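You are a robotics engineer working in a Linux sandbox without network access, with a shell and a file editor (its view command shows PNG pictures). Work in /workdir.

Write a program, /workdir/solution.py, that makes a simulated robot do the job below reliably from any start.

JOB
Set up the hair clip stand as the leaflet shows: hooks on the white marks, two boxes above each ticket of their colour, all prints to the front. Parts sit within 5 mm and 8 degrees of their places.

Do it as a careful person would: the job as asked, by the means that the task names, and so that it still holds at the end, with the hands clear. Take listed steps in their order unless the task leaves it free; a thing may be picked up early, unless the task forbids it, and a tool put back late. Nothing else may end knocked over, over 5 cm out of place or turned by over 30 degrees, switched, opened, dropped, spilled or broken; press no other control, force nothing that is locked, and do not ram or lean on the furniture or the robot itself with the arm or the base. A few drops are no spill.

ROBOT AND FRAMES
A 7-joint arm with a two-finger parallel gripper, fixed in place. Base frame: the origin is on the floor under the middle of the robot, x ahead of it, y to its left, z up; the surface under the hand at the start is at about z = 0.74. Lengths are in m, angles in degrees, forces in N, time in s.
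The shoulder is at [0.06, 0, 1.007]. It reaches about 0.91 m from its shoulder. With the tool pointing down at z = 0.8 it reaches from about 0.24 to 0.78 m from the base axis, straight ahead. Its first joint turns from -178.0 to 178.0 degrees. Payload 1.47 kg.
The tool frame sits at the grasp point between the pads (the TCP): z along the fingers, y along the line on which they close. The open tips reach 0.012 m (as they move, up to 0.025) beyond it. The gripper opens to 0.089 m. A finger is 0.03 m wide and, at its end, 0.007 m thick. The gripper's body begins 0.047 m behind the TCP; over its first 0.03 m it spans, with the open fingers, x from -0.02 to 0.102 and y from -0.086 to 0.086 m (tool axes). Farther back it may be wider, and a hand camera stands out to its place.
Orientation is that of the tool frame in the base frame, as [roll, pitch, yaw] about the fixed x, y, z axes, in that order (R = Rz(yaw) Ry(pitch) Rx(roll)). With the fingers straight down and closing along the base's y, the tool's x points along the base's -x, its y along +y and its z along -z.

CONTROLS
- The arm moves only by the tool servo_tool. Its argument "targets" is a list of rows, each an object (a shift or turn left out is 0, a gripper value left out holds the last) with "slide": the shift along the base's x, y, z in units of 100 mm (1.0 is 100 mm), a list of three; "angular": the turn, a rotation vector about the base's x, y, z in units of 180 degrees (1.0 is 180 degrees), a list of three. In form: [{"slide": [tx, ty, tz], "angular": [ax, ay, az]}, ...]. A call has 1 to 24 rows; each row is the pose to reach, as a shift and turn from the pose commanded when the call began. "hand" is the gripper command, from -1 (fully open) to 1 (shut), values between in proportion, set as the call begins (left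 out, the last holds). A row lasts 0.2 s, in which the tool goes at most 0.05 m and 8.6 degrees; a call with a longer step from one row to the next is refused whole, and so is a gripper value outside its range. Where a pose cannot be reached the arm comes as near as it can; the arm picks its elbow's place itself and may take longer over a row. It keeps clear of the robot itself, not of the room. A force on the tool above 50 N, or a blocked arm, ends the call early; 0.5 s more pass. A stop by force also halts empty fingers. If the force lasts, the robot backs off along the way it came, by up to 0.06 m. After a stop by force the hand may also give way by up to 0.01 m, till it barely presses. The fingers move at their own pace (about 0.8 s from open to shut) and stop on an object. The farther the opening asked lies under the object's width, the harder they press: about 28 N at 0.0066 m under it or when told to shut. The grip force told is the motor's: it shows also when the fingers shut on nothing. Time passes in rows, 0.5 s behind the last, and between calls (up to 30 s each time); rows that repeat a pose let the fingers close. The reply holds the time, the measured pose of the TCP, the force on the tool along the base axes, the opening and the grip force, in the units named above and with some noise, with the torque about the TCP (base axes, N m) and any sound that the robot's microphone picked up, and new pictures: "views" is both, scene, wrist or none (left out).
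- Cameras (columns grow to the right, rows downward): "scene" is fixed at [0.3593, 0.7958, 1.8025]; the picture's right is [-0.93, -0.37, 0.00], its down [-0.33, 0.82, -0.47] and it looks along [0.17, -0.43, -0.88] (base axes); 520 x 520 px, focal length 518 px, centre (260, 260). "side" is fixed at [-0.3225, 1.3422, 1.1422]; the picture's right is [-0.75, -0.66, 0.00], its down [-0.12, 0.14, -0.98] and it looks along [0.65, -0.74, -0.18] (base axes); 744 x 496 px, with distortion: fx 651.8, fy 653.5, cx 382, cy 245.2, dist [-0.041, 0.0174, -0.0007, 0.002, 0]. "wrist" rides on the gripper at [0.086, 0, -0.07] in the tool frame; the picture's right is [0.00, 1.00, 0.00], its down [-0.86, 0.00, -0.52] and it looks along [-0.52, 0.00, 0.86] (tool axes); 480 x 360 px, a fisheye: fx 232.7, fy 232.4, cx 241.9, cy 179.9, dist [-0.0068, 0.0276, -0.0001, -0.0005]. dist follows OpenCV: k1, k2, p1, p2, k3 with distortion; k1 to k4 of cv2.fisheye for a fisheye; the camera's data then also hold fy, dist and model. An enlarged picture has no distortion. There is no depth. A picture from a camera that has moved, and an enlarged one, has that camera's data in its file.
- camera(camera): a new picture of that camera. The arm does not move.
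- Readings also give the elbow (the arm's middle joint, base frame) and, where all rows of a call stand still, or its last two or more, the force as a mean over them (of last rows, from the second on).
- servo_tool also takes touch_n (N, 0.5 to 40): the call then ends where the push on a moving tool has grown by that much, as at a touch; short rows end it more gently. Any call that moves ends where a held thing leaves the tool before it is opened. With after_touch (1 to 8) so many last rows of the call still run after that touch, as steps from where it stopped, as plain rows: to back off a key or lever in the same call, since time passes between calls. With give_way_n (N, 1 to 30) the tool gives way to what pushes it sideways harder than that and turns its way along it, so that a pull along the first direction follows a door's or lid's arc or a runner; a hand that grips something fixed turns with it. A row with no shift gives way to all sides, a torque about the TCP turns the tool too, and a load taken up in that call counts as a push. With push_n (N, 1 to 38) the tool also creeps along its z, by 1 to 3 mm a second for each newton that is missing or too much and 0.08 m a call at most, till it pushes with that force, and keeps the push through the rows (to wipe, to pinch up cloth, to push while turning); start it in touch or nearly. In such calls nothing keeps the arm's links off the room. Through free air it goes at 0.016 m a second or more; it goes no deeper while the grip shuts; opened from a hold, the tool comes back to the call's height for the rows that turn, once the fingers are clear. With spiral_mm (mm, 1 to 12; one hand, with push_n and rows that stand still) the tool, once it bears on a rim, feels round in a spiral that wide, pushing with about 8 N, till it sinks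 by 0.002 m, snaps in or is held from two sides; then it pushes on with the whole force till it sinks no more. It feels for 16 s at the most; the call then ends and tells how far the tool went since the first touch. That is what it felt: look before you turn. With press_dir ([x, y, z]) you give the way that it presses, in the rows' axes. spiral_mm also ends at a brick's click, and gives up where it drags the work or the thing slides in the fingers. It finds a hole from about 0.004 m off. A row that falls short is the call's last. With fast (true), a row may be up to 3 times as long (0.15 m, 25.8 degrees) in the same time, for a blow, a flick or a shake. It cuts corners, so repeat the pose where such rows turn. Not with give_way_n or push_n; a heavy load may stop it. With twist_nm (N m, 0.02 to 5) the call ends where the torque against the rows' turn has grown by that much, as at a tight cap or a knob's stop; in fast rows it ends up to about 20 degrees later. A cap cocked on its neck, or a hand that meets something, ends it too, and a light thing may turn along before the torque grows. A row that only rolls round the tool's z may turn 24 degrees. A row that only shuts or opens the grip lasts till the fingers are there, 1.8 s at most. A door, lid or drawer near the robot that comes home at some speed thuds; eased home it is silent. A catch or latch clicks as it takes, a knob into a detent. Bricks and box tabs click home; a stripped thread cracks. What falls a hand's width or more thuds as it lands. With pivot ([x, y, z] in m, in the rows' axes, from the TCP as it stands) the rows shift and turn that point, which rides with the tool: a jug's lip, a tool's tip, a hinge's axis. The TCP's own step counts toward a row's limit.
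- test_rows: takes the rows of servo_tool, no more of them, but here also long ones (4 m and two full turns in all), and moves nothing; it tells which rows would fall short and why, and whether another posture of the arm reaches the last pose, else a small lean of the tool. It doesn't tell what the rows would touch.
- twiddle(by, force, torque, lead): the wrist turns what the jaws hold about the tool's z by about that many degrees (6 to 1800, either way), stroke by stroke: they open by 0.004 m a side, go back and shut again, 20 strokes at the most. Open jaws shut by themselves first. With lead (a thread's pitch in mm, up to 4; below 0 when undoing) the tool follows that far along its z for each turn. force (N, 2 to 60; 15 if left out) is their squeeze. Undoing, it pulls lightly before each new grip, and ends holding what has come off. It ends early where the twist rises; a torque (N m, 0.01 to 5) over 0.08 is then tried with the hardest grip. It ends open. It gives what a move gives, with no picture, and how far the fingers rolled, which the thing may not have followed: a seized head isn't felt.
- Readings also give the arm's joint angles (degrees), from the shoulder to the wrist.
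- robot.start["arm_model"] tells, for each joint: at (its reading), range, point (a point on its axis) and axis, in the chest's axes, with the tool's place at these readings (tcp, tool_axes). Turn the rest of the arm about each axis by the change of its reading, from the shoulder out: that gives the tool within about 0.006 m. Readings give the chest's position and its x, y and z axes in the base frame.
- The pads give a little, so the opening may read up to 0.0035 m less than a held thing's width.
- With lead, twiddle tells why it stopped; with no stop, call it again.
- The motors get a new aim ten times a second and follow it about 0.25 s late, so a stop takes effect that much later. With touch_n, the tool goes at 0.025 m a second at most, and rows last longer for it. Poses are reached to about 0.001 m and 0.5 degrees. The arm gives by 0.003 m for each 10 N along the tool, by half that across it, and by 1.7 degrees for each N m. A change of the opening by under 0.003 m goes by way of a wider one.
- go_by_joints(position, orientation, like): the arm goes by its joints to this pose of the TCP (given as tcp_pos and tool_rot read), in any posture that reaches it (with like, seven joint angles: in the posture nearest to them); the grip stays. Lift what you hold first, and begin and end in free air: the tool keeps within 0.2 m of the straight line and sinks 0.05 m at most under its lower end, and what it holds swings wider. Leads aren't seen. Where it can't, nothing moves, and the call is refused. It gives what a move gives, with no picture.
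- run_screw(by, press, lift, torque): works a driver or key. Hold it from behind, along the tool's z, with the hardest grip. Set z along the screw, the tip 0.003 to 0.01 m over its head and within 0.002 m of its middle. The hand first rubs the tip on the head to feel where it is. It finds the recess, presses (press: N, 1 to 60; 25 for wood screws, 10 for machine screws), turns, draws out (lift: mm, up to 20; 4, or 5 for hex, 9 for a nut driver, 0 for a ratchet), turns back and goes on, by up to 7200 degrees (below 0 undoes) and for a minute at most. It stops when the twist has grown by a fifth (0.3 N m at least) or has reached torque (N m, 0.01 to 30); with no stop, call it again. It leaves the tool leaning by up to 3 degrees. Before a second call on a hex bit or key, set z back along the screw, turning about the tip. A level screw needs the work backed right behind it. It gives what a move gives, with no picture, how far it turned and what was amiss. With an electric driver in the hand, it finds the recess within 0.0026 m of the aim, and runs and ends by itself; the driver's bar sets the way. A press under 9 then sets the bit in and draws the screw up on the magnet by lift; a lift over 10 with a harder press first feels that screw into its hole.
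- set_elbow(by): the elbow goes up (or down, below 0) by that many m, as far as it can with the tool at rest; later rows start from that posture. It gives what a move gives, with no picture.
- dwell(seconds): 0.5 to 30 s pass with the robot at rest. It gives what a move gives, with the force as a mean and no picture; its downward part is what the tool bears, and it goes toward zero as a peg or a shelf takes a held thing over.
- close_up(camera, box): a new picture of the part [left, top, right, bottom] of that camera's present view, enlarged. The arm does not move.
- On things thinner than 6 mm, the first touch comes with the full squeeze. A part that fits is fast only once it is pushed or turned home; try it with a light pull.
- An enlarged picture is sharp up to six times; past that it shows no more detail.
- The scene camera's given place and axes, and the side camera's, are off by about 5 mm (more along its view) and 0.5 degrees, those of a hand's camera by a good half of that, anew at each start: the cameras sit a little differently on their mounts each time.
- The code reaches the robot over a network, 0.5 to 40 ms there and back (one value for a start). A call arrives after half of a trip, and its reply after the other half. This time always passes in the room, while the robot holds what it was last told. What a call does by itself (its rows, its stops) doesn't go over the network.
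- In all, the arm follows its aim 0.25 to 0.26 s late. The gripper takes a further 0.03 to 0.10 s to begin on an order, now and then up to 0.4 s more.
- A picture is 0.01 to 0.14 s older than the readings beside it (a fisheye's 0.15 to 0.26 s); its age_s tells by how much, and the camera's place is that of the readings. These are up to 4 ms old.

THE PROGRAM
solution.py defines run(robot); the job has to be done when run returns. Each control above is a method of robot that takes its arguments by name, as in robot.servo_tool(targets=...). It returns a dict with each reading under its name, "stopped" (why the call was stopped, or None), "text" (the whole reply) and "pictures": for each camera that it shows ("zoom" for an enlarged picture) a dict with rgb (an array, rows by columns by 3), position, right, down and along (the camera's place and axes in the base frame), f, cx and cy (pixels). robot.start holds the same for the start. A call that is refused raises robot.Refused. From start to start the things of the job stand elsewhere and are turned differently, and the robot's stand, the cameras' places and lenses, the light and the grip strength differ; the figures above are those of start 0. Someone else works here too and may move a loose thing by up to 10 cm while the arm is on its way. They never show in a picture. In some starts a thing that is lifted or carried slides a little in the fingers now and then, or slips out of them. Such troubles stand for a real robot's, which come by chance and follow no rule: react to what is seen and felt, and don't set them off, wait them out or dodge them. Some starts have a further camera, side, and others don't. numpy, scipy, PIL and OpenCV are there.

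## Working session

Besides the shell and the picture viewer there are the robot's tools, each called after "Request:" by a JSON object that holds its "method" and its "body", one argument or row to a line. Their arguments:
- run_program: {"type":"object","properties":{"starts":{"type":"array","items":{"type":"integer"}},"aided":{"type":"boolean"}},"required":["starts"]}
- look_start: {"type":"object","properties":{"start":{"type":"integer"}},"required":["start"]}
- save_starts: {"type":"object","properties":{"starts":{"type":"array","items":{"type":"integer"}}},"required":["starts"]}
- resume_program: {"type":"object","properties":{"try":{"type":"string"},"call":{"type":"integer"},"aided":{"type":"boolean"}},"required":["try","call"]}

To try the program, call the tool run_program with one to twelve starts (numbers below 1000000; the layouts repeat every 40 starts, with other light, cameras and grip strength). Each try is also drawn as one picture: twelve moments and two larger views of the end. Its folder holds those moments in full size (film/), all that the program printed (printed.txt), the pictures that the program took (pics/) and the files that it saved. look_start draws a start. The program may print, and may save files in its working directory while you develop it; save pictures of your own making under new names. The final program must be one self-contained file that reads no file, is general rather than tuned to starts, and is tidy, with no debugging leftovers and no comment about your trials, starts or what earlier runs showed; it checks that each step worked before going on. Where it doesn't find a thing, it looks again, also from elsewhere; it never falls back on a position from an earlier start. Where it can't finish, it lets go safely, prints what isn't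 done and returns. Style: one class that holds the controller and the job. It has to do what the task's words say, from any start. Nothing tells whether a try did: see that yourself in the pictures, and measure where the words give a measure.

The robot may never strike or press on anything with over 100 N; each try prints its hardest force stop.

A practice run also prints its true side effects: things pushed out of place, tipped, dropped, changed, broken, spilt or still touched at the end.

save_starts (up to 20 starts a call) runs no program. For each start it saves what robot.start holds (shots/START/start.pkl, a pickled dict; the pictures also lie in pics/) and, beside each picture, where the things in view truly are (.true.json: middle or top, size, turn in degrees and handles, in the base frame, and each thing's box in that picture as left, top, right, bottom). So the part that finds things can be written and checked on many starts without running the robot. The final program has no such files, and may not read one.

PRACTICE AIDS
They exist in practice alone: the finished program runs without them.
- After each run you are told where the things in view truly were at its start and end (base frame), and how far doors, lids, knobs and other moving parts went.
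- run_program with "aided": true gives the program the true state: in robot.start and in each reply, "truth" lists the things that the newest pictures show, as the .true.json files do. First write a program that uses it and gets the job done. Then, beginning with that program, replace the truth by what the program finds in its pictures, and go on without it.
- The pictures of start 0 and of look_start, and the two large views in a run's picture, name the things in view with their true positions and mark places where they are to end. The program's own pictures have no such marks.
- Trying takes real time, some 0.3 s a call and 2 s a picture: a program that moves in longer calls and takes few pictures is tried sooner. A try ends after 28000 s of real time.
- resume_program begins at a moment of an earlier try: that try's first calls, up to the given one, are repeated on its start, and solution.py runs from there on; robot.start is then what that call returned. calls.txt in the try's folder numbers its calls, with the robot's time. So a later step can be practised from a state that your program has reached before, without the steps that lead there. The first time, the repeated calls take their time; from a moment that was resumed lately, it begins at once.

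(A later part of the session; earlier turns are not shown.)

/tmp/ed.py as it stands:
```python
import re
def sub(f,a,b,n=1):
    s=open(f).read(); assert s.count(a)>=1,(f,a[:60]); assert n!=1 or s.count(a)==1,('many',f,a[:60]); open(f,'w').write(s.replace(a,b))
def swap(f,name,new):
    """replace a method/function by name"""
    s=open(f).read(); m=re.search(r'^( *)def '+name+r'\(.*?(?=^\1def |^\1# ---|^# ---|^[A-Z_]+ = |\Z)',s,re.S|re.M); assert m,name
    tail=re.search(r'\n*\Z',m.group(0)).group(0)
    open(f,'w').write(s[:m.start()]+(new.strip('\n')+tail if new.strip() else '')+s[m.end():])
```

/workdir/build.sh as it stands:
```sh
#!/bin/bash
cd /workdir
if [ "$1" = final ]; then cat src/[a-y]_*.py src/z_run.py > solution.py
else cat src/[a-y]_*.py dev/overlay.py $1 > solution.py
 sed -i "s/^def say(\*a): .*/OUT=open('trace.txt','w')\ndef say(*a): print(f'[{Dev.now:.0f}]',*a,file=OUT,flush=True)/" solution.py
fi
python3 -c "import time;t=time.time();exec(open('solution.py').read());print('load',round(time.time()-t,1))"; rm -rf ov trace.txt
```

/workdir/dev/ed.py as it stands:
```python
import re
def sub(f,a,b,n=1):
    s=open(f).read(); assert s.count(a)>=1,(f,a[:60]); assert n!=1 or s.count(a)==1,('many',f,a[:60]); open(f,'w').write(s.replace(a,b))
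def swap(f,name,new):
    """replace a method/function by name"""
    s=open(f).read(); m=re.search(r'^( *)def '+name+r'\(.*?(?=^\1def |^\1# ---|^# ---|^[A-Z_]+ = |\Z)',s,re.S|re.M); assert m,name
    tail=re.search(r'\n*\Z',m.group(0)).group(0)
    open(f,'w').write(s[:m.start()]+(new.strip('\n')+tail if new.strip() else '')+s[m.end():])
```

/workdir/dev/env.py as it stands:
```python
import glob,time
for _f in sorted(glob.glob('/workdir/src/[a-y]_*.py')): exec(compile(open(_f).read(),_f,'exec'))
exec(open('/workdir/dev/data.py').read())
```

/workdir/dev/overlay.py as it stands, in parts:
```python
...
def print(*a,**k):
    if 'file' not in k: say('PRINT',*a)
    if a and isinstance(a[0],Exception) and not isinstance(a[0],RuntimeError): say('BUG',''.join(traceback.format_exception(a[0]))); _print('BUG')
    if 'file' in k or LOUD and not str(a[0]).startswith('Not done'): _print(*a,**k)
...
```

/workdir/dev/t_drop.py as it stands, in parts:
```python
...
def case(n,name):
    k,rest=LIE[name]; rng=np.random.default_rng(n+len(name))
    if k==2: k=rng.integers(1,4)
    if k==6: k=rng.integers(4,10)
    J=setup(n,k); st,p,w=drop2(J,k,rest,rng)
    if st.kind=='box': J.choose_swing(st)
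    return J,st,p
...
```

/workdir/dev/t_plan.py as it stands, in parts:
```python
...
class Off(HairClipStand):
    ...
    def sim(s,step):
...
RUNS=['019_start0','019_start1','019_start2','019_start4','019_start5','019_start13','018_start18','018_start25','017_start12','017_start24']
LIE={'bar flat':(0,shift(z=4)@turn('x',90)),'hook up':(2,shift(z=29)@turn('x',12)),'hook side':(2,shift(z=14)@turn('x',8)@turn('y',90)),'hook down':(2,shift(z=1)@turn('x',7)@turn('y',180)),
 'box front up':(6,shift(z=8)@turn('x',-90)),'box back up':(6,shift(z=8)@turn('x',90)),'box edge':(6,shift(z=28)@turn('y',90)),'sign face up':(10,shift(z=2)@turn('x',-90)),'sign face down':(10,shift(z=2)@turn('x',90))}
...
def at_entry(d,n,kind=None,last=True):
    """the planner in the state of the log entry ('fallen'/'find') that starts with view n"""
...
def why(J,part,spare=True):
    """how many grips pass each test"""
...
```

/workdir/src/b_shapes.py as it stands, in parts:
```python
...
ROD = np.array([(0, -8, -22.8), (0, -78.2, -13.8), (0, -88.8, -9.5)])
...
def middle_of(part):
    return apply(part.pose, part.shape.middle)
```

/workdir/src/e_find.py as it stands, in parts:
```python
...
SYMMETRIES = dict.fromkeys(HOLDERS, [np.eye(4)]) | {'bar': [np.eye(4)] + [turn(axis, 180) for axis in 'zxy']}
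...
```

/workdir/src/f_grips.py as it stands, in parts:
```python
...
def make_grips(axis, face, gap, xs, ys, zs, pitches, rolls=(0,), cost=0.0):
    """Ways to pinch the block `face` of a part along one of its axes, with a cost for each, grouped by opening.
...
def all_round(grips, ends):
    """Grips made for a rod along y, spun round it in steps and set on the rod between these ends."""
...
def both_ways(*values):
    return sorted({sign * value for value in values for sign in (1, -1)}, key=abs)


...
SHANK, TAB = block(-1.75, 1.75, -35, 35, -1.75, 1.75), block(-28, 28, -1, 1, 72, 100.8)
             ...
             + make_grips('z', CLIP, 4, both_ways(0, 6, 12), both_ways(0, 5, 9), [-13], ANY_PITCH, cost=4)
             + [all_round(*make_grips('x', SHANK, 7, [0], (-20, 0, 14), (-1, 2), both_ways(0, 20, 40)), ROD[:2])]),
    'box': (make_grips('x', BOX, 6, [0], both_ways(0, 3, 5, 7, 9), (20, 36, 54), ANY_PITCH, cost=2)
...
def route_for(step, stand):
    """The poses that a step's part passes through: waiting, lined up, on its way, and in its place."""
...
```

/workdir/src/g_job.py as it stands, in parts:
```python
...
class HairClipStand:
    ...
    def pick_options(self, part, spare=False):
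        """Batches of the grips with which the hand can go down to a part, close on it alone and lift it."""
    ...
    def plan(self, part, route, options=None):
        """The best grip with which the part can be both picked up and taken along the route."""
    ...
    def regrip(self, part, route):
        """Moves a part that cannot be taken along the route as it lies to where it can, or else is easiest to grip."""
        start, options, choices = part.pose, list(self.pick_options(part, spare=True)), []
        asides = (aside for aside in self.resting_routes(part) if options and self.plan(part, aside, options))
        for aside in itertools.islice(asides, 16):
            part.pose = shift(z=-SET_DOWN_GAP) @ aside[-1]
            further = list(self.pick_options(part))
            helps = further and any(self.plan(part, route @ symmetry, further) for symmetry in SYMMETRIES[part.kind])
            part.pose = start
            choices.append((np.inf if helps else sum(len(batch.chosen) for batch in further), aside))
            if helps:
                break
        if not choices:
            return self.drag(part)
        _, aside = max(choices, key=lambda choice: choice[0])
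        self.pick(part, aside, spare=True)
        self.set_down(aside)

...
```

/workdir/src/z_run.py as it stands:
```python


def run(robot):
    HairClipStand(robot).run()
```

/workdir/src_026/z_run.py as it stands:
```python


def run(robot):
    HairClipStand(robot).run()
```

```bash
cd /workdir; cat /tmp/d.py; python3 - <<'E'
exec(open('/workdir/dev/ed.py').read())
sub('src/f_grips.py',"""             + [all_round(*make_grips('x', SHANK, 7, [0], (-20, 0, 14), (-1, 2), both_ways(0, 20, 40)), ROD[:2])]),""",
"""             + [all_round(*make_grips('x', SHANK, 7, [0], (-20, 0, 14), (-1, 2), both_ways(0, 20, 40)), ROD[:2]),
                all_round(*make_grips('x', SHANK, 7, [0], (-22, -12), both_ways(0, 7), both_ways(60, 75, 90), cost=3), ROD[:2])]),""")
E
./build.sh; cat > /tmp/q.py <<'E'
exec(open('/workdir/dev/t_plan.py').read())
J,part=at_entry('033_start35',51)
why(J,part)
print(J.sim(J.step))
E
python3 /tmp/q.py
```

```text
exec(open('/workdir/dev/t_drop.py').read())
if __name__=='__main__':
    par=int(sys.argv[1]); names=sys.argv[3:]
    for n in range(par,int(sys.argv[2]),2):
      for name in names:
        k,rest=LIE[name]; rng=np.random.default_rng(n+len(name))
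        if k==2: k=rng.integers(1,4)
        if k==6: k=rng.integers(4,10)
        J=setup(n,k); st,p,w=drop2(J,k,rest,rng); nr=[x for x in near(J,p) if x[1]<25]
        if st.kind=='box': J.choose_swing(st)
        print(n,name,k,w,nr,J.sim(st),flush=True)
load 3.1
   hook 15.6 258 0 0 ik:0 others:0 self:0 12:0 30:0 60:0 lift:0
   hook 15.6 132 0 0 ik:0 others:0 self:0 12:0 30:0 60:0 lift:0
   hook 15.6 762 0 0 ik:0 others:0 self:0 12:0 30:0 60:0 lift:0
   hook 26.0 1810 458 248 ik:234 others:0 self:0 12:0 30:0 60:0 lift:0
   hook 26.0 104 0 0 ik:0 others:0 self:0 12:0 30:0 60:0 lift:0
   hook 3.5 228 60 20 ik:20 others:0 self:0 12:0 30:0 60:0 lift:0
   hook 3.5 82 72 70 ik:48 others:28 self:28 12:28 30:28 60:28 lift:28 rate:24
ok [8.2, 21.5, 3.5] m0.98 5s
```

```bash
cd /workdir; cat dev/t_drop.py | head -30; grep -n "SET_DOWN\b\|^RESTS\|^SET_DOWN" -A3 src/e_*.py | head -30
```

```text
exec(open('/workdir/dev/t_plan.py').read())
def setup(n,k):
    J=Nom(n)
    for st in J.steps[:k]:
        p=J.loose(st.kind,st.colour)[0]; p.pose=J.stand.pose@seat_of(st,J.stand); p.mounted=True; st.part=p
    return J
def drop2(J,k,rest,rng):
    """somewhere along the way from its holder to the stand"""
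    st=J.steps[k]; p=J.loose(st.kind,st.colour)[0]; p.astray=True; a=middle_of(p); b=apply(route_for(st,J.stand)[0],p.shape.middle)
    rest=grounded(p.shape,rest); u=rng.choice([0,rng.uniform(),1],p=[0.3,0.55,0.15]); c=a+u*(b-a); y0=yaw_of(p.pose)+u*((yaw_of(J.stand.pose)-yaw_of(p.pose)+180)%360-180)
    for i in range(3000):
        xy=c[:2]+rng.normal(size=2)*(15+i/10); yaw=y0+rng.normal()*(10+i/20)
        on=inside(apply(invert(J.stand.pose),[[*xy,745]]),SHAPES['stand'].blocks[:1])[0,0]
        pose=shift(*xy,TABLE_Z+10*on)@turn('z',yaw)@rest
        if clearance([shift(z=2)@pose],p.shape.body,bodies_of(J.others(p)))[0]>0.5 and on_table(middle_of(p),J.table,10): break
    p.pose=pose; return st,p,f'u{u:.1f}{" base" if on else ""}'
def case(n,name):
    k,rest=LIE[name]; rng=np.random.default_rng(n+len(name))
    if k==2: k=rng.integers(1,4)
    if k==6: k=rng.integers(4,10)
    J=setup(n,k); st,p,w=drop2(J,k,rest,rng)
    if st.kind=='box': J.choose_swing(st)
    return J,st,p
def go(s,q):
    w,m=s.way_to(q)
    if m<0.3:
        P,g=s.leeway(np.array(w)); print('  held',s.held and s.held.kind,'m',round(m,2),'gaps',np.round(g,1))
        for j,p in zip(w,P): print('     ',np.round(j),np.round(p[:3,3]),np.round(p[:3,2],2))
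        raise RuntimeError('no clear way')
    s.joints=q; s.worst=min(s.worst,m)
src/e_find.py:194:RESTS = {'bar': [shift(z=13)], 'box': [shift(z=4)], 'sign': [shift(z=4)],
src/e_find.py-195-         'hook': [shift(z=z) @ turn('x', tilt) for z, tilt in ((49, 0), (38, 17), (29, 12), (29, -5))]}
src/e_find.py:196:SET_DOWN = {'bar': [np.eye(4)], 'box': [np.eye(4)], 'sign': [],
src/e_find.py-197-            'hook': [turn('x', 10) @ turn('y', roll) for roll in (0, 25, -25, 90, -90, 115, -115)] + [turn('x', -90)]}
src/e_find.py-198-FLOORS = {'carton': 4, 'stand': 10}
src/e_find.py-199-SYMMETRIES = dict.fromkeys(HOLDERS, [np.eye(4)]) | {'bar': [np.eye(4)] + [turn(axis, 180) for axis in 'zxy']}
```

```bash
cd /workdir; sed -i "s/'hook down':/'hook rod up':(2,turn('x',-90)),'hook down':/" dev/t_plan.py; export OMP_NUM_THREADS=1 OPENBLAS_NUM_THREADS=1; (timeout 500 python3 /tmp/d.py 0 24 'hook rod up' 'hook side' > /tmp/o0 2>&1 &) ; timeout 500 python3 /tmp/d.py 1 24 'hook rod up' 'hook side' > /tmp/o1 2>&1; sleep 20; cat /tmp/o0 /tmp/o1 | cut -c1-130
```

```text
0 hook rod up 1 u0.5 [('stand', 4)] FAIL no grip [6.5, 6.7, 6.7, 6.7, 6.7] m1.14 33s
0 hook side 2 u0.3 [('stand', 1), ('hook', 9), ('hook holder', 6)] ok [5.8, 10.3, 4.1] m0.68 7s
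2 hook rod up 3 u0.9 base [('stand', 0)] ok [9.2, 12.6, 3.0] m1.01 5s
2 hook side 1 u0.5 base [('stand', 0)] ok [23.8, 7.2, 3.0] m1.07 5s
4 hook rod up 3 u0.8 base [('stand', 0)] ok [10.6, 21.0, 3.3] m1.03 4s
4 hook side 3 u0.9 base [('stand', 0)] FAIL no drag [] m9.00 4s
6 hook rod up 3 u0.2 [] ok [19.7, 3.0] m1.04 2s
6 hook side 3 u0.8 base [('stand', 0)] ok [-25.0, 15.1, 6.9] m1.06 3s
8 hook rod up 2 u0.0 [('hook holder', 5)] ok [8.2, 18.6, 3.0] m1.02 6s
8 hook side 3 u0.2 [('hook holder', 13)] ok [11.8, 3.1] m1.08 4s
10 hook rod up 1 u0.6 base [('stand', 0)] FAIL no grip [6.5, 6.5, 6.5, 6.5, 6.5] m1.06 34s
10 hook side 2 u0.0 [('stand', 5), ('hook', 13), ('hook holder', 5)] ok [14.8, 3.0] m1.12 1s
12 hook rod up 1 u0.0 [] ok [19.5, 3.0] m1.09 2s
12 hook side 1 u0.6 [('stand', 3)] ok [21.0, 3.3] m1.14 2s
14 hook rod up 2 u0.0 [('hook', 10), ('hook holder', 6)] ok [19.5, 3.0] m1.13 2s
14 hook side 1 u0.0 [('hook holder', 5)] ok [22.8, 3.4] m1.14 2s
16 hook rod up 1 u0.0 [('hook holder', 3)] ok [8.2, 16.5, 3.1] m1.03 13s
16 hook side 2 u0.0 [('hook holder', 5)] ok [9.3, 3.0] m1.14 2s
18 hook rod up 3 u0.5 [('stand', 3)] ok [24.3, 3.0] m1.14 2s
18 hook side 1 u0.0 [('hook holder', 15)] ok [12.7, 3.0] m1.03 3s
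20 hook rod up 2 u0.1 [('hook holder', 6)] ok [8.2, 16.3, 3.0] m0.94 5s
20 hook side 3 u0.5 base [('stand', 0)] ok [6.9, 3.0] m1.13 3s
22 hook rod up 3 u1.0 base [('stand', 0)] ok [7.5, 16.3, 3.1] m0.74 6s
22 hook side 2 u0.1 [('hook holder', 4)] ok [12.6, 3.1] m1.08 2s
1 hook rod up 2 u0.0 [('hook holder', 2)] ok [7.6, 15.1, 3.1] m1.03 11s
1 hook side 3 u0.2 base [('stand', 0)] ok [9.8, 5.9] m1.09 2s
3 hook rod up 1 u0.4 [] ok [20.1, 3.0] m1.04 1s
3 hook side 2 u0.0 [('hook holder', 20)] ok [9.3, 3.0] m1.04 2s
5 hook rod up 2 u0.0 [('hook holder', 13)] ok [17.2, 3.0] m1.12 4s
5 hook side 1 u0.4 [('hook', 5)] ok [8.2, 3.2] m1.14 2s
7 hook rod up 3 u0.0 [('hook holder', 5)] ok [8.2, 16.3, 3.8] m1.02 13s
7 hook side 2 u0.0 [('hook holder', 8)] ok [10.6, 3.1] m1.14 2s
9 hook rod up 3 u0.0 [('hook holder', 10)] ok [8.2, 14.7, 3.7] m1.00 9s
9 hook side 3 u0.0 [('leaflet', 4)] ok [9.1, 6.8, 3.7] m1.14 8s
11 hook rod up 3 u0.0 [('hook holder', 13)] ok [8.2, 21.3, 3.2] m1.01 4s
11 hook side 3 u0.0 [('hook holder', 3), ('bar holder', 23)] ok [16.3, 3.0] m1.14 3s
13 hook rod up 2 u0.4 [] ok [23.8, 3.0] m1.12 3s
13 hook side 3 u0.0 [('hook holder', 7)] ok [10.3, 3.4] m1.14 4s
15 hook rod up 3 u0.0 [('hook holder', 9)] FAIL no grip [8.2, 8.2, 8.2, 8.2, 8.2] m1.14 26s
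15 hook side 2 u0.4 [('hook', 17)] ok [10.4, 3.1] m1.03 3s
17 hook rod up 2 u0.9 base [('stand', 0)] FAIL no grip [12.4, 8.2, 8.2, 8.2, 8.2] m1.06 13s
17 hook side 3 u0.0 [('stand', 15), ('hook holder', 2)] ok [12.8, 3.0] m1.10 5s
19 hook rod up 1 u0.0 [('hook holder', 1)] ok [8.2, 18.2, 3.0] m1.08 8s
19 hook side 2 u0.9 base [('stand', 0)] ok [21.2, 11.4, 3.0] m0.71 7s
21 hook rod up 3 u0.6 base [('stand', 0)] ok [16.5, 3.0] m1.00 2s
21 hook side 1 u0.0 [('hook holder', 1)] ok [7.8, 3.0] m1.14 2s
23 hook rod up 1 u0.0 [('hook', 16), ('hook holder', 5)] ok [8.2, 20.8, 3.0] m1.14 6s
23 hook side 3 u0.6 [('stand', 2)] ok [9.4, 3.0] m1.14 2s
```

```bash
cd /workdir; cat > /tmp/q.py <<'E'
exec(open('/workdir/dev/t_drop.py').read())
for n in (0,15):
    J,st,p=case(n,'hook rod up'); route=route_for(st,J.stand)
    J.costs=[];J.worst=9
    for i in range(3):
        print(n,np.round(middle_of(p)),np.round(p.pose[:3,2],2),np.round(p.pose[:3,1],2),[(round(b.grips.width),len(b.chosen)) for b in J.pick_options(p,True)])
        if J.plan(p,route): break
        J.regrip(p,route)
    print(J.costs)
E
python3 /tmp/q.py
```

```text
0 [460. 346. 788.] [ 0.88 -0.47  0.  ] [ 0. -0. -1.] [(4, 44), (4, 65)]
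0 [530.  60. 788.] [0. 1. 0.] [ 0.  0. -1.] [(4, 8), (26, 5), (26, 9), (4, 63)]
0 [530.  60. 788.] [0. 1. 0.] [ 0.  0. -1.] [(4, 8), (26, 5), (26, 9), (4, 63)]
[np.float64(6.5), np.float64(6.7), np.float64(6.7)]
15 [528. 447. 788.] [-0.06  1.    0.  ] [-0.  0. -1.] [(4, 34)]
15 [610. 110. 788.] [0. 1. 0.] [ 0.  0. -1.] [(4, 2), (26, 4), (26, 9), (4, 54)]
15 [610. 110. 788.] [0. 1. 0.] [ 0.  0. -1.] [(4, 2), (26, 4), (26, 9), (4, 54)]
[np.float64(8.2), np.float64(8.2), np.float64(8.2)]
```

```bash
cd /workdir; python3 - <<'E'
exec(open('/workdir/dev/ed.py').read())
sub('src/g_job.py',"""            helps = further and any(self.plan(part, route @ symmetry, further) for symmetry in SYMMETRIES[part.kind])
            part.pose = start
            choices.append((np.inf if helps else sum(len(batch.chosen) for batch in further), aside))
""","""            helps = further and any(self.plan(part, route @ symmetry, further) for symmetry in SYMMETRIES[part.kind])
            ease = sum(len(batch.chosen) for batch in further or self.pick_options(part, spare=True))
            part.pose = start
            choices.append(((bool(helps), bool(further), ease), aside))
""")
E
./build.sh; export OMP_NUM_THREADS=1 OPENBLAS_NUM_THREADS=1; (timeout 560 python3 /tmp/d.py 0 40 'hook rod up' > /tmp/o0 2>&1 &) ; timeout 560 python3 /tmp/d.py 1 40 'hook rod up'  > /tmp/o1 2>&1; sleep 10; cat /tmp/o0 /tmp/o1 | sed 's/hook rod up//' | grep -v "ok \[[0-9.]*, [0-9.]*\]" | cut -c1-130; cat /tmp/o0 /tmp/o1 | wc -l
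```

```text
load 3.8
0  1 u0.5 [('stand', 4)] ok [8.2, 17.8, 3.0] m1.05 16s
2  3 u0.9 base [('stand', 0)] ok [9.2, 12.6, 3.0] m1.01 9s
4  3 u0.8 base [('stand', 0)] ok [10.1, 22.0, 3.3] m0.72 9s
8  2 u0.0 [('hook holder', 5)] ok [8.2, 12.1, 3.0] m1.06 12s
10  1 u0.6 base [('stand', 0)] ok [6.7, 22.8, 3.0] m1.03 16s
16  1 u0.0 [('hook holder', 3)] ok [8.2, 22.1, 3.2] m1.02 18s
20  2 u0.1 [('hook holder', 6)] ok [8.2, 17.3, 3.1] m0.96 10s
22  3 u1.0 base [('stand', 0)] ok [6.7, 16.3, 3.1] m0.74 11s
24  1 u1.0 base [('stand', 0)] ok [6.5, 13.5, 3.0] m1.01 13s
28  3 u0.0 [('hook holder', 6)] ok [8.1, 14.5, 3.0] m1.01 13s
34  3 u0.5 [('stand', 1)] ok [8.2, 12.6, 3.0] m1.10 9s
36  1 u0.8 [('stand', 3)] ok [8.2, 14.0, 4.5] m1.12 13s
38  1 u0.6 [('stand', 5)] ok [8.2, 16.3, 3.1] m1.03 15s
1  2 u0.0 [('hook holder', 2)] ok [7.6, 15.1, 3.1] m1.03 17s
7  3 u0.0 [('hook holder', 5)] ok [8.2, 21.2, 3.9] m1.02 18s
9  3 u0.0 [('hook holder', 10)] ok [8.1, 14.7, 3.7] m1.03 15s
11  3 u0.0 [('hook holder', 13)] ok [8.2, 21.3, 3.2] m1.01 9s
15  3 u0.0 [('hook holder', 9)] ok [8.2, 27.8, 3.0] m0.73 12s
17  2 u0.9 base [('stand', 0)] ok [7.0, 16.0, 3.3] m0.85 9s
19  1 u0.0 [('hook holder', 1)] ok [8.2, 18.2, 3.0] m1.09 12s
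23  1 u0.0 [('hook', 16), ('hook holder', 5)] ok [8.2, 15.2, 3.0] m1.14 11s
25  2 u1.0 base [('stand', 0)] ok [8.6, 18.9, 3.2] m1.01 10s
27  1 u0.2 [('hook', 5), ('hook', 21), ('hook holder', 12)] ok [8.6, 16.1, 3.0] m0.51 13s
29  2 u1.0 base [('stand', 0)] ok [8.7, 12.6, 3.9] m1.12 10s
31  1 u1.0 base [('stand', 0)] ok [7.7, 11.9, 3.0] m1.02 14s
33  3 u0.3 [] ok [8.2, 16.4, 3.0] m0.95 13s
37  1 u0.6 base [('stand', 0)] ok [7.9, 13.2, 3.0] m0.84 8s
40
```

```bash
cd /workdir; cat dev/x_drop.py; cat dev/overlay.py | cut -c1-220
```

```text
# ---- practice only: let parts fall on purpose, to try the recovery
class Dropper(Dev):
    KINDS={'bar':0.3,'hook':0.8,'box':0.8,'sign':0.8}; KEEP=()
    def survey(s,*a):
        super().survey(*a)
        if s.KEEP:
            bar,hook,sign=s.steps[0],s.steps[4].base,s.steps[-1]
            s.steps=[t for t in s.steps if (t in (bar,hook,sign) or t.base is hook) and t.kind in s.KINDS]
    def mount(s,step):
        if not hasattr(s,'rng'): s.rng=np.random.default_rng(int(abs(s.robot.start['tcp_pos'][1])*1e4+abs(s.stand.pose[0,3]))+SEED)
        p=s.KINDS[step.kind]*{1:1,2:0.2}.get(step.tries,0)
        s.when=s.rng.choice([-1,0,1],p=[0.45,0.45,0.1]) if s.rng.random()<p else None
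        s.stage=None; s.lifting=False
        super().mount(step)
    def bring(s,step):
        s.stage=0
        try: super().bring(step)
        finally: s.stage=None
    def let_fall(s,*note):
        say('DROP',s.held.kind,*note,'at',np.round(apply(invert(s.stand.pose),middle_of(s.held))))
        s.when=None
        s.robot.servo_tool(targets=[{}]*4,hand=float(np.clip(1-(s.held_width+16)/44.5,-1,1)))
        s.moved(s.robot.servo_tool(targets=[{}],hand=1.0))
    def lift_for(s,part):
        s.lifting=True; return super().lift_for(part)
    def slide(s,poses,touch=None,**k):
        if getattr(s,'when',None)==-1 and s.held and s.lifting and k.get('pace')==12:
            u=s.rng.uniform(0.4,1); super().slide([blend(s.aim,poses[0],u)],pace=12)
            say('DROP',s.held.kind,'lift',f'{u:.2f}'); s.when=None
            s.robot.servo_tool(targets=[{}]*3,hand=float(np.clip(1-(s.held_width+16)/44.5,-1,1)))
            s.robot.servo_tool(targets=[{'slide':[0,0,0.15]},{'slide':[0,0,0.3]}]); s.moved(s.robot.servo_tool(targets=[{}],hand=1.0))
        return super().slide(poses,touch,**k)
    def travel(s,pose,q):
        if getattr(s,'stage',None) is not None and s.held:
            if s.stage==s.when:
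                s.margins=[]; way,_=s.way_to(q); way=np.array(way)
                t=np.r_[0,np.cumsum(np.abs(np.diff(way,axis=0)).max(1)+1e-3)]; u=s.rng.uniform(0,t[-1])
                at=np.array([np.interp(u,t,c) for c in way.T])
                for w in list(way[1:][t[1:]<u])+[at]: s.jump(forward(s.arm,w[None])[0][0],w)
                s.let_fall('stage',s.stage,f'{u/t[-1]:.2f}')
            s.stage+=1
        super().travel(pose,q)
    def take_stock(s,place,kind,*a):
        if s.step:
            s.step.looks=getattr(s.step,'looks',0)+(not any(middle_of(p)[0]==place[0] for p in s.parts) or 1)
            if s.step.looks>7: s.step.tries=max(4,s.step.tries); raise RuntimeError('enough looks')
        super().take_stock(place,kind,*a)
    def drag(s,part): say('== DRAG',brief(part)); super().drag(part)
    def next_step(s):
        for st in s.steps:
            if not st.part and (st.tries>=4 or (st.base and st.base.tries>=6 and not st.base.part)) and st.tries<6:
                say('GAVE UP',st.name); _print('GAVE UP',st.name); st.tries=6
        steps=s.steps; s.steps=[st for st in steps if st.part or st.tries<6]
        try: return super().next_step()
        finally: s.steps=steps
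MAXTRIES=9; SEED=0; LOUD=False
def run(robot):
    t=time.time(); job=Dev.job=Dropper(Spy(robot))
    try: job.run()
    except Exception: say(traceback.format_exc()); _print('CRASH',traceback.format_exc()[-200:])
    finish(job,t)


# ================= development overlay
import pickle, time, os, traceback
exec(open('/workdir/dev/data.py').read())
LOUD=True; MAXTRIES=3; LOG=[]; TRUTH={}; STATES={}
_fit=fit_edges; _ev=print_evidence; _print=print
def say(*a): print(f'[{Dev.now:.0f}]',*a,flush=True)
def print(*a,**k):
    if 'file' not in k: say('PRINT',*a)
    if a and isinstance(a[0],Exception) and not isinstance(a[0],RuntimeError): say('BUG',''.join(traceback.format_exception(a[0]))); _print('BUG')
    if 'file' in k or LOUD and not str(a[0]).startswith('Not done'): _print(*a,**k)
def true_err(p):
    c=[x for x in Dev.truth if NAMES.get(x['name'],x['name'])==p.kind]
    if not c: return ''
    m=middle_of(p); x=min(c,key=lambda x:np.linalg.norm(np.multiply(x['centre'],1000)-m))
    return f"ERR {np.round(p.pose[:3,:3].T@(m-np.multiply(x['centre'],1000)),1)} y{x['yaw']:.0f} t{x['tilt']:.0f}"
def print_evidence(views,part,parts):
    e=_ev(views,part,parts)
    if e: say('  print',part.kind,f'{e:.2f}')
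    return e
def fit_edges(parts,views,slack,others=(),**kw):
    before=[p.pose for p in parts]; m=_fit(parts,views,slack,others,**kw)
    if not Dev.quiet:
        for p,b in zip(parts,before):
            d=to_step(invert(b)@p.pose); say('  fit',brief(p),'d',np.round(d[:3],1),np.round(np.degrees(d[3:]),1),'v',[v.n for v in views][:3],true_err(p))
        LOG.append(('fit',[v.n for v in views],[(p.kind,p.pose,p.colour) for p in parts],[(p.kind,p.pose,p.colour) for p in others],[v.camera for v in views],before))
    return m
class Spy:
    def __init__(s,robot): s.r=robot; s.calls=0; s.start=robot.start; s.Refused=robot.Refused
    def __getattr__(s,n):
        f=getattr(s.r,n)
        def g(**k):
            r=f(**k); s.calls+=1
            if r.get('truth') and n!='close_up':
                old=Dev.all_truth; Dev.truth=[x for x in r['truth'] if 'centre' in x]
                for x in Dev.truth:
                    if not any(y['name']==x['name'] and np.linalg.norm(np.subtract(y['centre'],x['centre']))<0.004 for y in old):
                        old.append(x)
                        if Dev.surveyed and 'yaw' in x and not(Dev.job.held and NAMES.get(x['name'])==Dev.job.held.kind and np.linalg.norm(np.subtract(x['centre'],r['tcp_pos']))<0.09): say('  TRUTH new',x['name'],x['cent
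            return r
        return g
class Dev(HairClipStand):
    now=0; quiet=False; views=[]; truth=[]; all_truth=[]; surveyed=False
    def note(s,r):
        Dev.now=r['time_s']; s.force=r['contact_force']; s.torque=r['torque']
        if r['stopped']: say('  stopped:',r['stopped'][:50],r['contact_force'],'at',r['tcp_pos'],'call',s.robot.calls)
        for l in r['text'].split('\n'):
            if 'sound' in l or 'heard' in l: say('  ',l)
        return super().note(r)
    def survey(s,*a):
        super().survey(*a); Dev.surveyed=True; say('tickets',[next(t.colour for t in s.steps[4:7] if t.base.x==x) for x in (0,-85,85)])
    def wrist_view(s,pic):
        v=super().wrist_view(pic); v.n=len(Dev.views); Dev.views.append(Record(**vars(v))); return v
    def find(s,views,kind,*a,**k):
        Dev.quiet=True; t=time.time()
        try: out=super().find(views,kind,*a,**k)
        finally: Dev.quiet=False
        for p in out: say('found',brief(p),f'c={p.score:.2f}','v',views[0].n,true_err(p))
        if not out: say('found no',kind)
        LOG.append(('find',[v.n for v in views],[(p.kind,p.pose,p.colour) for p in out],[(p.kind,p.pose,p.colour,p.mounted) for p in s.parts],[v.camera for v in views]))
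        return out
    def jump(s,pose,q,splits=3):
        if splits<3: say('  split jump',np.round(s.joints),np.round(q))
        q0=s.joints; super().jump(pose,q,splits); e=to_step(invert(pose)@s.tool)
        if np.abs(s.joints-q).max()>20 or np.linalg.norm(e[:3])>2: say('  jump',np.round(q),'got',np.round(s.joints),'err',np.round(e[:3],1),np.round(np.degrees(e[3:]),2))
    def trim(s):
        a=s.tool[:3,3]-s.aim[:3,3]; super().trim(); b=s.tool[:3,3]-s.aim[:3,3]
        if np.any(a!=b): say('  trim',np.round(a,1),np.round(b,1))
    def slide(s,poses,touch=None,**k):
        r=super().slide(poses,touch,**k)
        if touch:
            F=s.stand.pose[:3,:3].T; say('  slide touch' if r else '  slide free','end-goal',np.round(F@(s.tool[:3,3]-poses[-1][:3,3]),1),'F',np.round(F@s.force,1),'T',np.round(F@s.torque,2))
        return r
    def set_opening(s,o):
        super().set_opening(o)
        if o==0: say('  grip',round(s.opening,1),'F',s.force)
    def hover(s,part,*a,**k):
        say('== hover',brief(part),'call',s.robot.calls); p=super().hover(part,*a,**k)
        say('plan',f'cost {p.cost:.1f}',np.round(p.reach[:3,3]),np.round(p.reach[:3,2],2),np.round(p.joints)); return p
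    def inspect(s):
        Dev.quiet=True; n=len(Dev.views)
        try: super().inspect()
        finally: Dev.quiet=False
        st=[t for t in s.steps if t.part]
        LOG.append(('fit',list(range(n,len(Dev.views))),[(t.part.kind,t.part.pose,t.part.colour) for t in st],[('stand',s.stand.pose,None)],[v.camera for v in Dev.views[n:]]))
        say('  inspect v',n,f'stand {s.stand.support:.2f}',' | '.join(f"{t.kind[:2]} {' '.join(f'{x:.1f}' for x in misfit(t,s.stand))} s{100*t.part.support:.0f}" for t in st))
        if Dev.truth: say('   errs',' '.join(true_err(t.part)[4:] for t in st))
    def travel(s,pose,q):
        s.margins=[]; 
        try: super().travel(pose,q)
        finally:
            if s.margins and (s.margins[-1][1]<1 or len(s.margins)>1): say(f'  way margin {s.margins[-1][1]:.2f} stops {len(s.margins[-1][0])} leads {len(s.margins)-1}')
    def clearest(s,ways):
        r=super().clearest(ways); s.margins.append(r); return r
    def find_fallen(s,views,kind,colour,centre,g):
        Dev.quiet=True
        try: out=super().find_fallen(views,kind,colour,centre,g)
        finally: Dev.quiet=False
        say('fallen',*([brief(out[0]),f'c={out[0].score:.2f}',true_err(out[0])] if out else ['no',kind]),'v',views[0].n,len(views))
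        LOG.append(('fallen',[v.n for v in views],[(p.kind,p.pose,p.colour) for p in out],[(p.kind,p.pose,p.colour,p.mounted) for p in s.parts],[v.camera for v in views],(kind,colour,centre),list(Dev.truth)))
        return out
    def next_step(s):
        if s.robot.calls not in STATES:
            STATES[s.robot.calls]=pickle.dumps({k:v for k,v in vars(s).items() if k not in('robot','bare','free_radius','margins')}); say('STATE',s.robot.calls)
        st=super().next_step()
        if st and st.tries>=MAXTRIES: say('GAVE UP',st.name); return None
        return st
    def choose_swing(s,step):
        super().choose_swing(step)
        if step.swing: say('SWING',step.swing)
    def adjust(s,step): say('== ADJUST',step.kind); super().adjust(step)
    def regrip(s,part,route): say('== REGRIP',brief(part)); super().regrip(part,route)
def run(robot):
    t=time.time(); job=Dev.job=Dev(Spy(robot))
    try: job.run()
    except Exception: say(traceback.format_exc()); _print('CRASH',traceback.format_exc()[-200:])
    finish(job,t)
def finish(job,t):
    _print('DONE',f'{Dev.now:.0f}s',' '.join(f'{t.kind[0]}{t.tries}' for t in job.steps))
    say('mount',np.round(to_step(job.mount_error)*[1,1,1,1e3,1e3,1e3],1),f'real {time.time()-t:.0f}s')
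    for v in Dev.views: v.rgb=cv2.imencode('.jpg',v.rgb,[cv2.IMWRITE_JPEG_QUALITY,95,cv2.IMWRITE_JPEG_SAMPLING_FACTOR,cv2.IMWRITE_JPEG_SAMPLING_FACTOR_444])[1]
    pickle.dump(dict(views=Dev.views,log=LOG,table=job.table,table_rgb=job.table_rgb,mount=job.mount_error,parts=[(p.kind,p.pose,p.colour) for p in job.parts],mounted=[p.mounted for p in job.parts],bare=job.bare,free_rad
```

```bash
cd /workdir; sed -i "s/KINDS={'bar':0.3,'hook':0.8,'box':0.8,'sign':0.8}; KEEP=()/KINDS={'bar':0.3,'hook':1,'box':1,'sign':1}; KEEP=(0,1,4,7,10)/" dev/x_drop.py; ./build.sh dev/x_drop.py
```

```text
(no output)
```

Request:
{"method": "run_program", "body": {
  "starts": [35,30,27,21],
  "aided": true
}}

```text
start 35: the program ran to its end; ended at 649 s after 381 calls; force stops 0; side effects: none; picture: runs/034_start35/film.png
truly, at the start (base frame, m): peg stand middle [0.562, 0.155, 0.85], turned 72.0 degrees; hook bar middle [0.54, 0.668, 0.751], turned 21.0 degrees; header sign middle [0.579, -0.281, 0.775], turned 178.0 degrees; bar hook middle [0.392, 0.389, 0.773], turned 10.0 degrees; hair clip box middle [0.467, -0.162, 0.794], turned -74.0 degrees; hair clip box middle [0.595, -0.126, 0.794], turned -74.0 degrees; bar hook middle [0.446, 0.398, 0.773], turned 10.0 degrees; hair clip box middle [0.425, -0.174, 0.794], turned -74.0 degrees; hair clip box middle [0.552, -0.138, 0.794], turned -74.0 degrees; bar hook middle [0.5, 0.408, 0.773], turned 10.0 degrees; hair clip box middle [0.51, -0.15, 0.794], turned -74.0 degrees; hair clip box middle [0.637, -0.115, 0.794], turned -74.0 degrees; hook holder middle [0.441, 0.428, 0.762], turned 10.0 degrees; bar holder middle [0.506, 0.54, 0.745], turned 0.0 degrees
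truly, at the end (base frame, m): peg stand middle [0.562, 0.155, 0.85], turned 72.0 degrees; hook bar middle [0.533, 0.164, 0.901], turned -108.0 degrees; header sign middle [0.509, 0.171, 0.971], turned 73.0 degrees; bar hook middle [0.392, 0.388, 0.773], turned 10.0 degrees; hair clip box middle [0.467, -0.162, 0.794], turned -74.0 degrees; hair clip box middle [0.595, -0.126, 0.794], turned -74.0 degrees; bar hook middle [0.572, 0.152, 0.898], turned 72.0 degrees; hair clip box middle [0.591, 0.146, 0.854], turned 73.0 degrees; hair clip box middle [0.552, -0.138, 0.794], turned -74.0 degrees; bar hook middle [0.5, 0.407, 0.773], turned 10.0 degrees; hair clip box middle [0.51, -0.15, 0.794], turned -74.0 degrees; hair clip box middle [0.637, -0.115, 0.794], turned -74.0 degrees; slotted carton middle [0.531, -0.144, 0.756], turned -74.0 degrees
GAVE UP rear purple box
DONE 649s b1 h3 b6 b2 s2

start 30: the program ran to its end; ended at 576 s after 282 calls; force stops 0; side effects: none; picture: runs/034_start30/film.png
truly, at the start (base frame, m): peg stand middle [0.351, 0.379, 0.85], turned 169.0 degrees; hook bar middle [-0.001, 0.675, 0.755], turned 35.0 degrees; header sign middle [0.658, 0.12, 0.775], turned -155.0 degrees; bar hook middle [0.142, 0.524, 0.773], turned 75.0 degrees; hair clip box middle [0.505, 0.178, 0.794], turned -49.0 degrees; hair clip box middle [0.605, 0.264, 0.794], turned -49.0 degrees; bar hook middle [0.156, 0.577, 0.773], turned 75.0 degrees; hair clip box middle [0.472, 0.15, 0.794], turned -49.0 degrees; hair clip box middle [0.572, 0.236, 0.794], turned -49.0 degrees; bar hook middle [0.171, 0.63, 0.773], turned 75.0 degrees; hair clip box middle [0.538, 0.207, 0.794], turned -49.0 degrees; hair clip box middle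 [0.639, 0.293, 0.794], turned -49.0 degrees; hook holder middle [0.127, 0.585, 0.762], turned 75.0 degrees; bar holder middle [-0.001, 0.675, 0.745], turned 35.0 degrees
truly, at the end (base frame, m): peg stand middle [0.351, 0.379, 0.85], turned 169.0 degrees; hook bar middle [0.346, 0.35, 0.901], turned 169.0 degrees; header sign middle [0.34, 0.325, 0.971], turned 169.0 degrees; bar hook middle [0.196, 0.78, 0.753], turned -91.0 degrees; hair clip box middle [0.505, 0.178, 0.794], turned -49.0 degrees; hair clip box middle [0.605, 0.264, 0.794], turned -49.0 degrees; bar hook middle [0.157, 0.577, 0.773], turned 75.0 degrees; hair clip box middle [0.472, 0.15, 0.794], turned -49.0 degrees; hair clip box middle [0.572, 0.236, 0.794], turned -49.0 degrees; bar hook middle [0.171, 0.63, 0.773], turned 75.0 degrees; hair clip box middle [0.538, 0.207, 0.794], turned -49.0 degrees; hair clip box middle [0.639, 0.293, 0.794], turned -49.0 degrees; hook holder middle [0.127, 0.585, 0.762], turned 75.0 degrees; slotted carton middle [0.555, 0.221, 0.756], turned -49.0 degrees
GAVE UP hook over the purple ticket
GAVE UP rear purple box
GAVE UP front purple box
DONE 576s b2 h6 b6 b6 s2

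start 27: the program ran to its end; ended at 673 s after 419 calls; force stops 0; side effects: none; picture: runs/034_start27/film.png
truly, at the start (base frame, m): peg stand middle [0.505, 0.326, 0.85], turned 169.0 degrees; hook bar middle [0.442, 0.744, 0.751], turned 4.0 degrees; header sign middle [0.52, -0.117, 0.775], turned 179.0 degrees; bar hook middle [0.285, 0.523, 0.752], turned -26.0 degrees; hair clip box middle [0.447, 0.0, 0.794], turned -100.0 degrees; hair clip box middle [0.577, -0.022, 0.794], turned -100.0 degrees; bar hook middle [0.362, 0.524, 0.773], turned -27.0 degrees; hair clip box middle [0.404, 0.008, 0.794], turned -100.0 degrees; hair clip box middle [0.534, -0.015, 0.794], turned -100.0 degrees; bar hook middle [0.411, 0.499, 0.773], turned -27.0 degrees; hair clip box middle [0.49, -0.007, 0.794], turned -100.0 degrees; hair clip box middle [0.62, -0.03, 0.794], turned -100.0 degrees; hook holder middle [0.376, 0.551, 0.762], turned -27.0 degrees
truly, at the end (base frame, m): peg stand middle [0.505, 0.326, 0.85], turned 169.0 degrees; hook bar middle [0.499, 0.297, 0.901], turned 169.0 degrees; header sign middle [0.494, 0.272, 0.971], turned 169.0 degrees; bar hook middle [0.506, 0.336, 0.898], turned 169.0 degrees; hair clip box middle [0.447, 0.0, 0.794], turned -100.0 degrees; hair clip box middle [0.577, -0.022, 0.794], turned -100.0 degrees; bar hook middle [0.362, 0.524, 0.773], turned -27.0 degrees; hair clip box middle [0.51, 0.357, 0.854], turned 169.0 degrees; hair clip box middle [0.506, 0.335, 0.853], turned 169.0 degrees; bar hook middle [0.411, 0.499, 0.773], turned -27.0 degrees; hair clip box middle [0.49, -0.007, 0.794], turned -100.0 degrees; hair clip box middle [0.621, -0.03, 0.794], turned -100.0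 degrees; hook holder middle [0.375, 0.551, 0.762], turned -27.0 degrees
DONE 673s b2 h3 b2 b4 s2

start 21: the program ran to its end; ended at 821 s after 493 calls; force stops 0; side effects: none; picture: runs/034_start21/film.png
truly, at the start (base frame, m): peg stand middle [0.533, 0.158, 0.85], turned 92.0 degrees; hook bar middle [0.517, 0.704, 0.751], turned 153.0 degrees; header sign middle [0.541, -0.228, 0.775], turned 169.0 degrees; bar hook middle [0.454, 0.484, 0.754], turned -143.0 degrees; hair clip box middle [0.345, -0.065, 0.794], turned -97.0 degrees; hair clip box middle [0.476, -0.08, 0.794], turned -97.0 degrees; bar hook middle [0.525, 0.432, 0.773], turned -24.0 degrees; hair clip box middle [0.302, -0.06, 0.794], turned -97.0 degrees; hair clip box middle [0.433, -0.075, 0.794], turned -97.0 degrees; bar hook middle [0.575, 0.41, 0.773], turned -24.0 degrees; hair clip box middle [0.389, -0.07, 0.794], turned -97.0 degrees; hair clip box middle [0.52, -0.085, 0.794], turned -97.0 degrees
truly, at the end (base frame, m): peg stand middle [0.533, 0.158, 0.85], turned 92.0 degrees; hook bar middle [0.503, 0.156, 0.901], turned -88.0 degrees; header sign middle [0.477, 0.157, 0.971], turned 92.0 degrees; bar hook middle [0.543, 0.159, 0.898], turned 92.0 degrees; hair clip box middle [0.345, -0.065, 0.794], turned -97.0 degrees; hair clip box middle [0.477, -0.08, 0.794], turned -97.0 degrees; bar hook middle [0.525, 0.432, 0.773], turned -24.0 degrees; hair clip box middle [0.563, 0.16, 0.854], turned 93.0 degrees; hair clip box middle [0.542, 0.158, 0.853], turned 92.0 degrees; bar hook middle [0.575, 0.41, 0.773], turned -24.0 degrees; hair clip box middle [0.389, -0.07, 0.794], turned -97.0 degrees; hair clip box middle [0.52, -0.085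, 0.794], turned -97.0 degrees; slotted carton middle [0.411, -0.072, 0.756], turned -97.0 degrees; sign holder middle [0.541, -0.228, 0.75], turned -11.0 degrees
DONE 821s b1 h2 b2 b5 s3
```

```bash
cd /workdir; for r in 35 30; do echo == $r; grep -E "DROP|PRINT|fallen|REGRIP|DRAG|GAVE|TRUTH new|stopped" runs/034_start$r/trace.txt | cut -c1-150 | head -42; done
```

```text
== 35
[138] DROP hook lift 0.61
[141] PRINT the hook slipped out of the fingers
[155] fallen hook [444.9 398.6 773.8] [ 1.2 -0.2  9.3] s=0.72/345 c=1.07 ERR [0.  0.6 0.8] y10 t1 v 33 3
[179] fallen hook [444.8 398.6 774.2] [ 1.  -0.6  9.3] s=0.77/812 c=1.07 ERR [-0.   0.7  1.2] y10 t1 v 33 7
[202]   TRUTH new bar hook [0.445, 0.395, 0.767] 9.0 38
[204] PRINT the hook slipped out of the fingers
[220] fallen hook [445.5 395.3 768.2] [37.1 -0.1  8.9] s=0.88/336 c=1.03 ERR [0.5 0.9 0.8] y9 t38 v 42 3
[241] fallen hook [445.4 395.3 768.2] [37.1 -0.6  8.7] s=0.87/815 c=1.03 ERR [0.5 0.9 0.8] y9 t38 v 42 7
[297] DROP box stage 0 0.46 at [-227.  -64.  241.]
[297]   TRUTH new hair clip box [0.551, -0.082, 0.79] -7.0 0
[301] PRINT the box slipped out of the fingers
[344] PRINT the box could not be measured
[385] PRINT the box could not be measured
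[410] fallen box/purple [ 552.3 -138.2  794.4] [  0.2  -0.  -74.4] s=0.80/436 c=0.85 ERR [0.3 0.2 0.4] y-74 t0 v 87 3
[427] fallen box/purple [ 552.4 -138.2  794.6] [  0.3  -0.2 -74.3] s=0.78/1048 c=0.84 ERR [0.3 0.3 0.6] y-74 t0 v 87 7
[457] PRINT the box could not be measured
[470] GAVE UP rear purple box
[483] fallen box/purple [ 552.2 -138.3  794.5] [  0.1  -0.4 -74.4] s=0.81/436 c=0.82 ERR [0.3 0.1 0.5] y-74 t0 v 106 3
[500] fallen box/purple [ 552.1 -138.2  794.6] [  0.1  -0.5 -74.5] s=0.82/1050 c=0.83 ERR [0.3 0.  0.6] y-74 t0 v 106 7
[530] PRINT the box could not be measured
[594] DROP sign lift 0.84
[598] PRINT the sign slipped out of the fingers
[649] PRINT Not done: the rear purple box is not in its place.
== 30
[96] DROP bar stage 0 0.95 at [  9.  -3. 348.]
[96]   TRUTH new hook bar [0.343, 0.382, 0.761] -8.0 0
[99] PRINT the bar slipped out of the fingers
[115] fallen bar [334.2 383.5 761.2] [-176.3    0.6   -8.3] s=0.80/647 c=0.99 ERR [-8.9 -0.2 -0.1] y-8 t0 v 21 3
[134] fallen bar [342.3 382.3 760.6] [ 1.6 -0.  -8.3] s=0.88/1449 c=0.87 ERR [-0.8  0.2 -0.4] y-8 t0 v 21 7
[190] DROP hook stage 0 0.34 at [ 127. -114.  181.]
[190]   TRUTH new bar hook [0.196, 0.78, 0.753] -91.0 90
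[193] PRINT the hook slipped out of the fingers
[208] fallen hook [185.3 619.8 785.7] [-58.7 -21.9  47.4] s=0.46/235 c=0.51 ERR [  6.7 -18.4  -9.2] y75 t1 v 42 3
[229] fallen no hook v 42 7
[258] fallen no hook v 42 7
[278] fallen no hook v 53 3
[301] fallen no hook v 53 7
[328] fallen hook [318.  330.8 876.6] [144.6   9.4  87.1] s=0.47/247 c=0.38 ERR [-251.3  178.1   48.8] y75 t1 v 60 3
[350] fallen hook [190.1 549.5 795.3] [-66.2 -41.9  97.4] s=0.57/255 c=0.20 ERR [ -8.6 -46.3 -11.6] y75 t1 v 60 7
[374] fallen no hook v 60 7
[392] fallen hook [210.8 794.  773.4] [ 6.   3.  14.2] s=0.73/145 c=0.61 ERR [16.7 12.1 20.1] y-91 t90 v 71 3
[411] fallen hook [311.8 751.1 832.5] [-157.8    0.7   41.1] s=0.47/755 c=0.25 ERR [  67.4   60.3 -111.3] y-91 t90 v 71 7
[436] fallen hook [353.  734.2 840. ] [ 5.6  0.3 49.5] s=0.54/764 c=0.52 ERR [  66.6 -139.9  101.6] y-91 t90 v 71 7
[458] fallen no hook v 82 3
[479] fallen hook [498.1 353.7 759. ] [ 22.   -9.6 169.4] s=0.50/145 c=0.52 ERR [-373.5  163.5  -13.3] y75 t1 v 85 3
[496] fallen no hook v 88 3
[496] PRINT enough looks
[510] GAVE UP hook over the purple ticket
[510] GAVE UP rear purple box
[510] GAVE UP front purple box
[523] DROP sign lift 0.77
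[526] PRINT the sign slipped out of the fingers
[576] PRINT Not done: the hook over the purple ticket is not in its place.
[576] PRINT Not done: the rear purple box is not in its place.
[576] PRINT Not done: the front purple box is not in its place.
```

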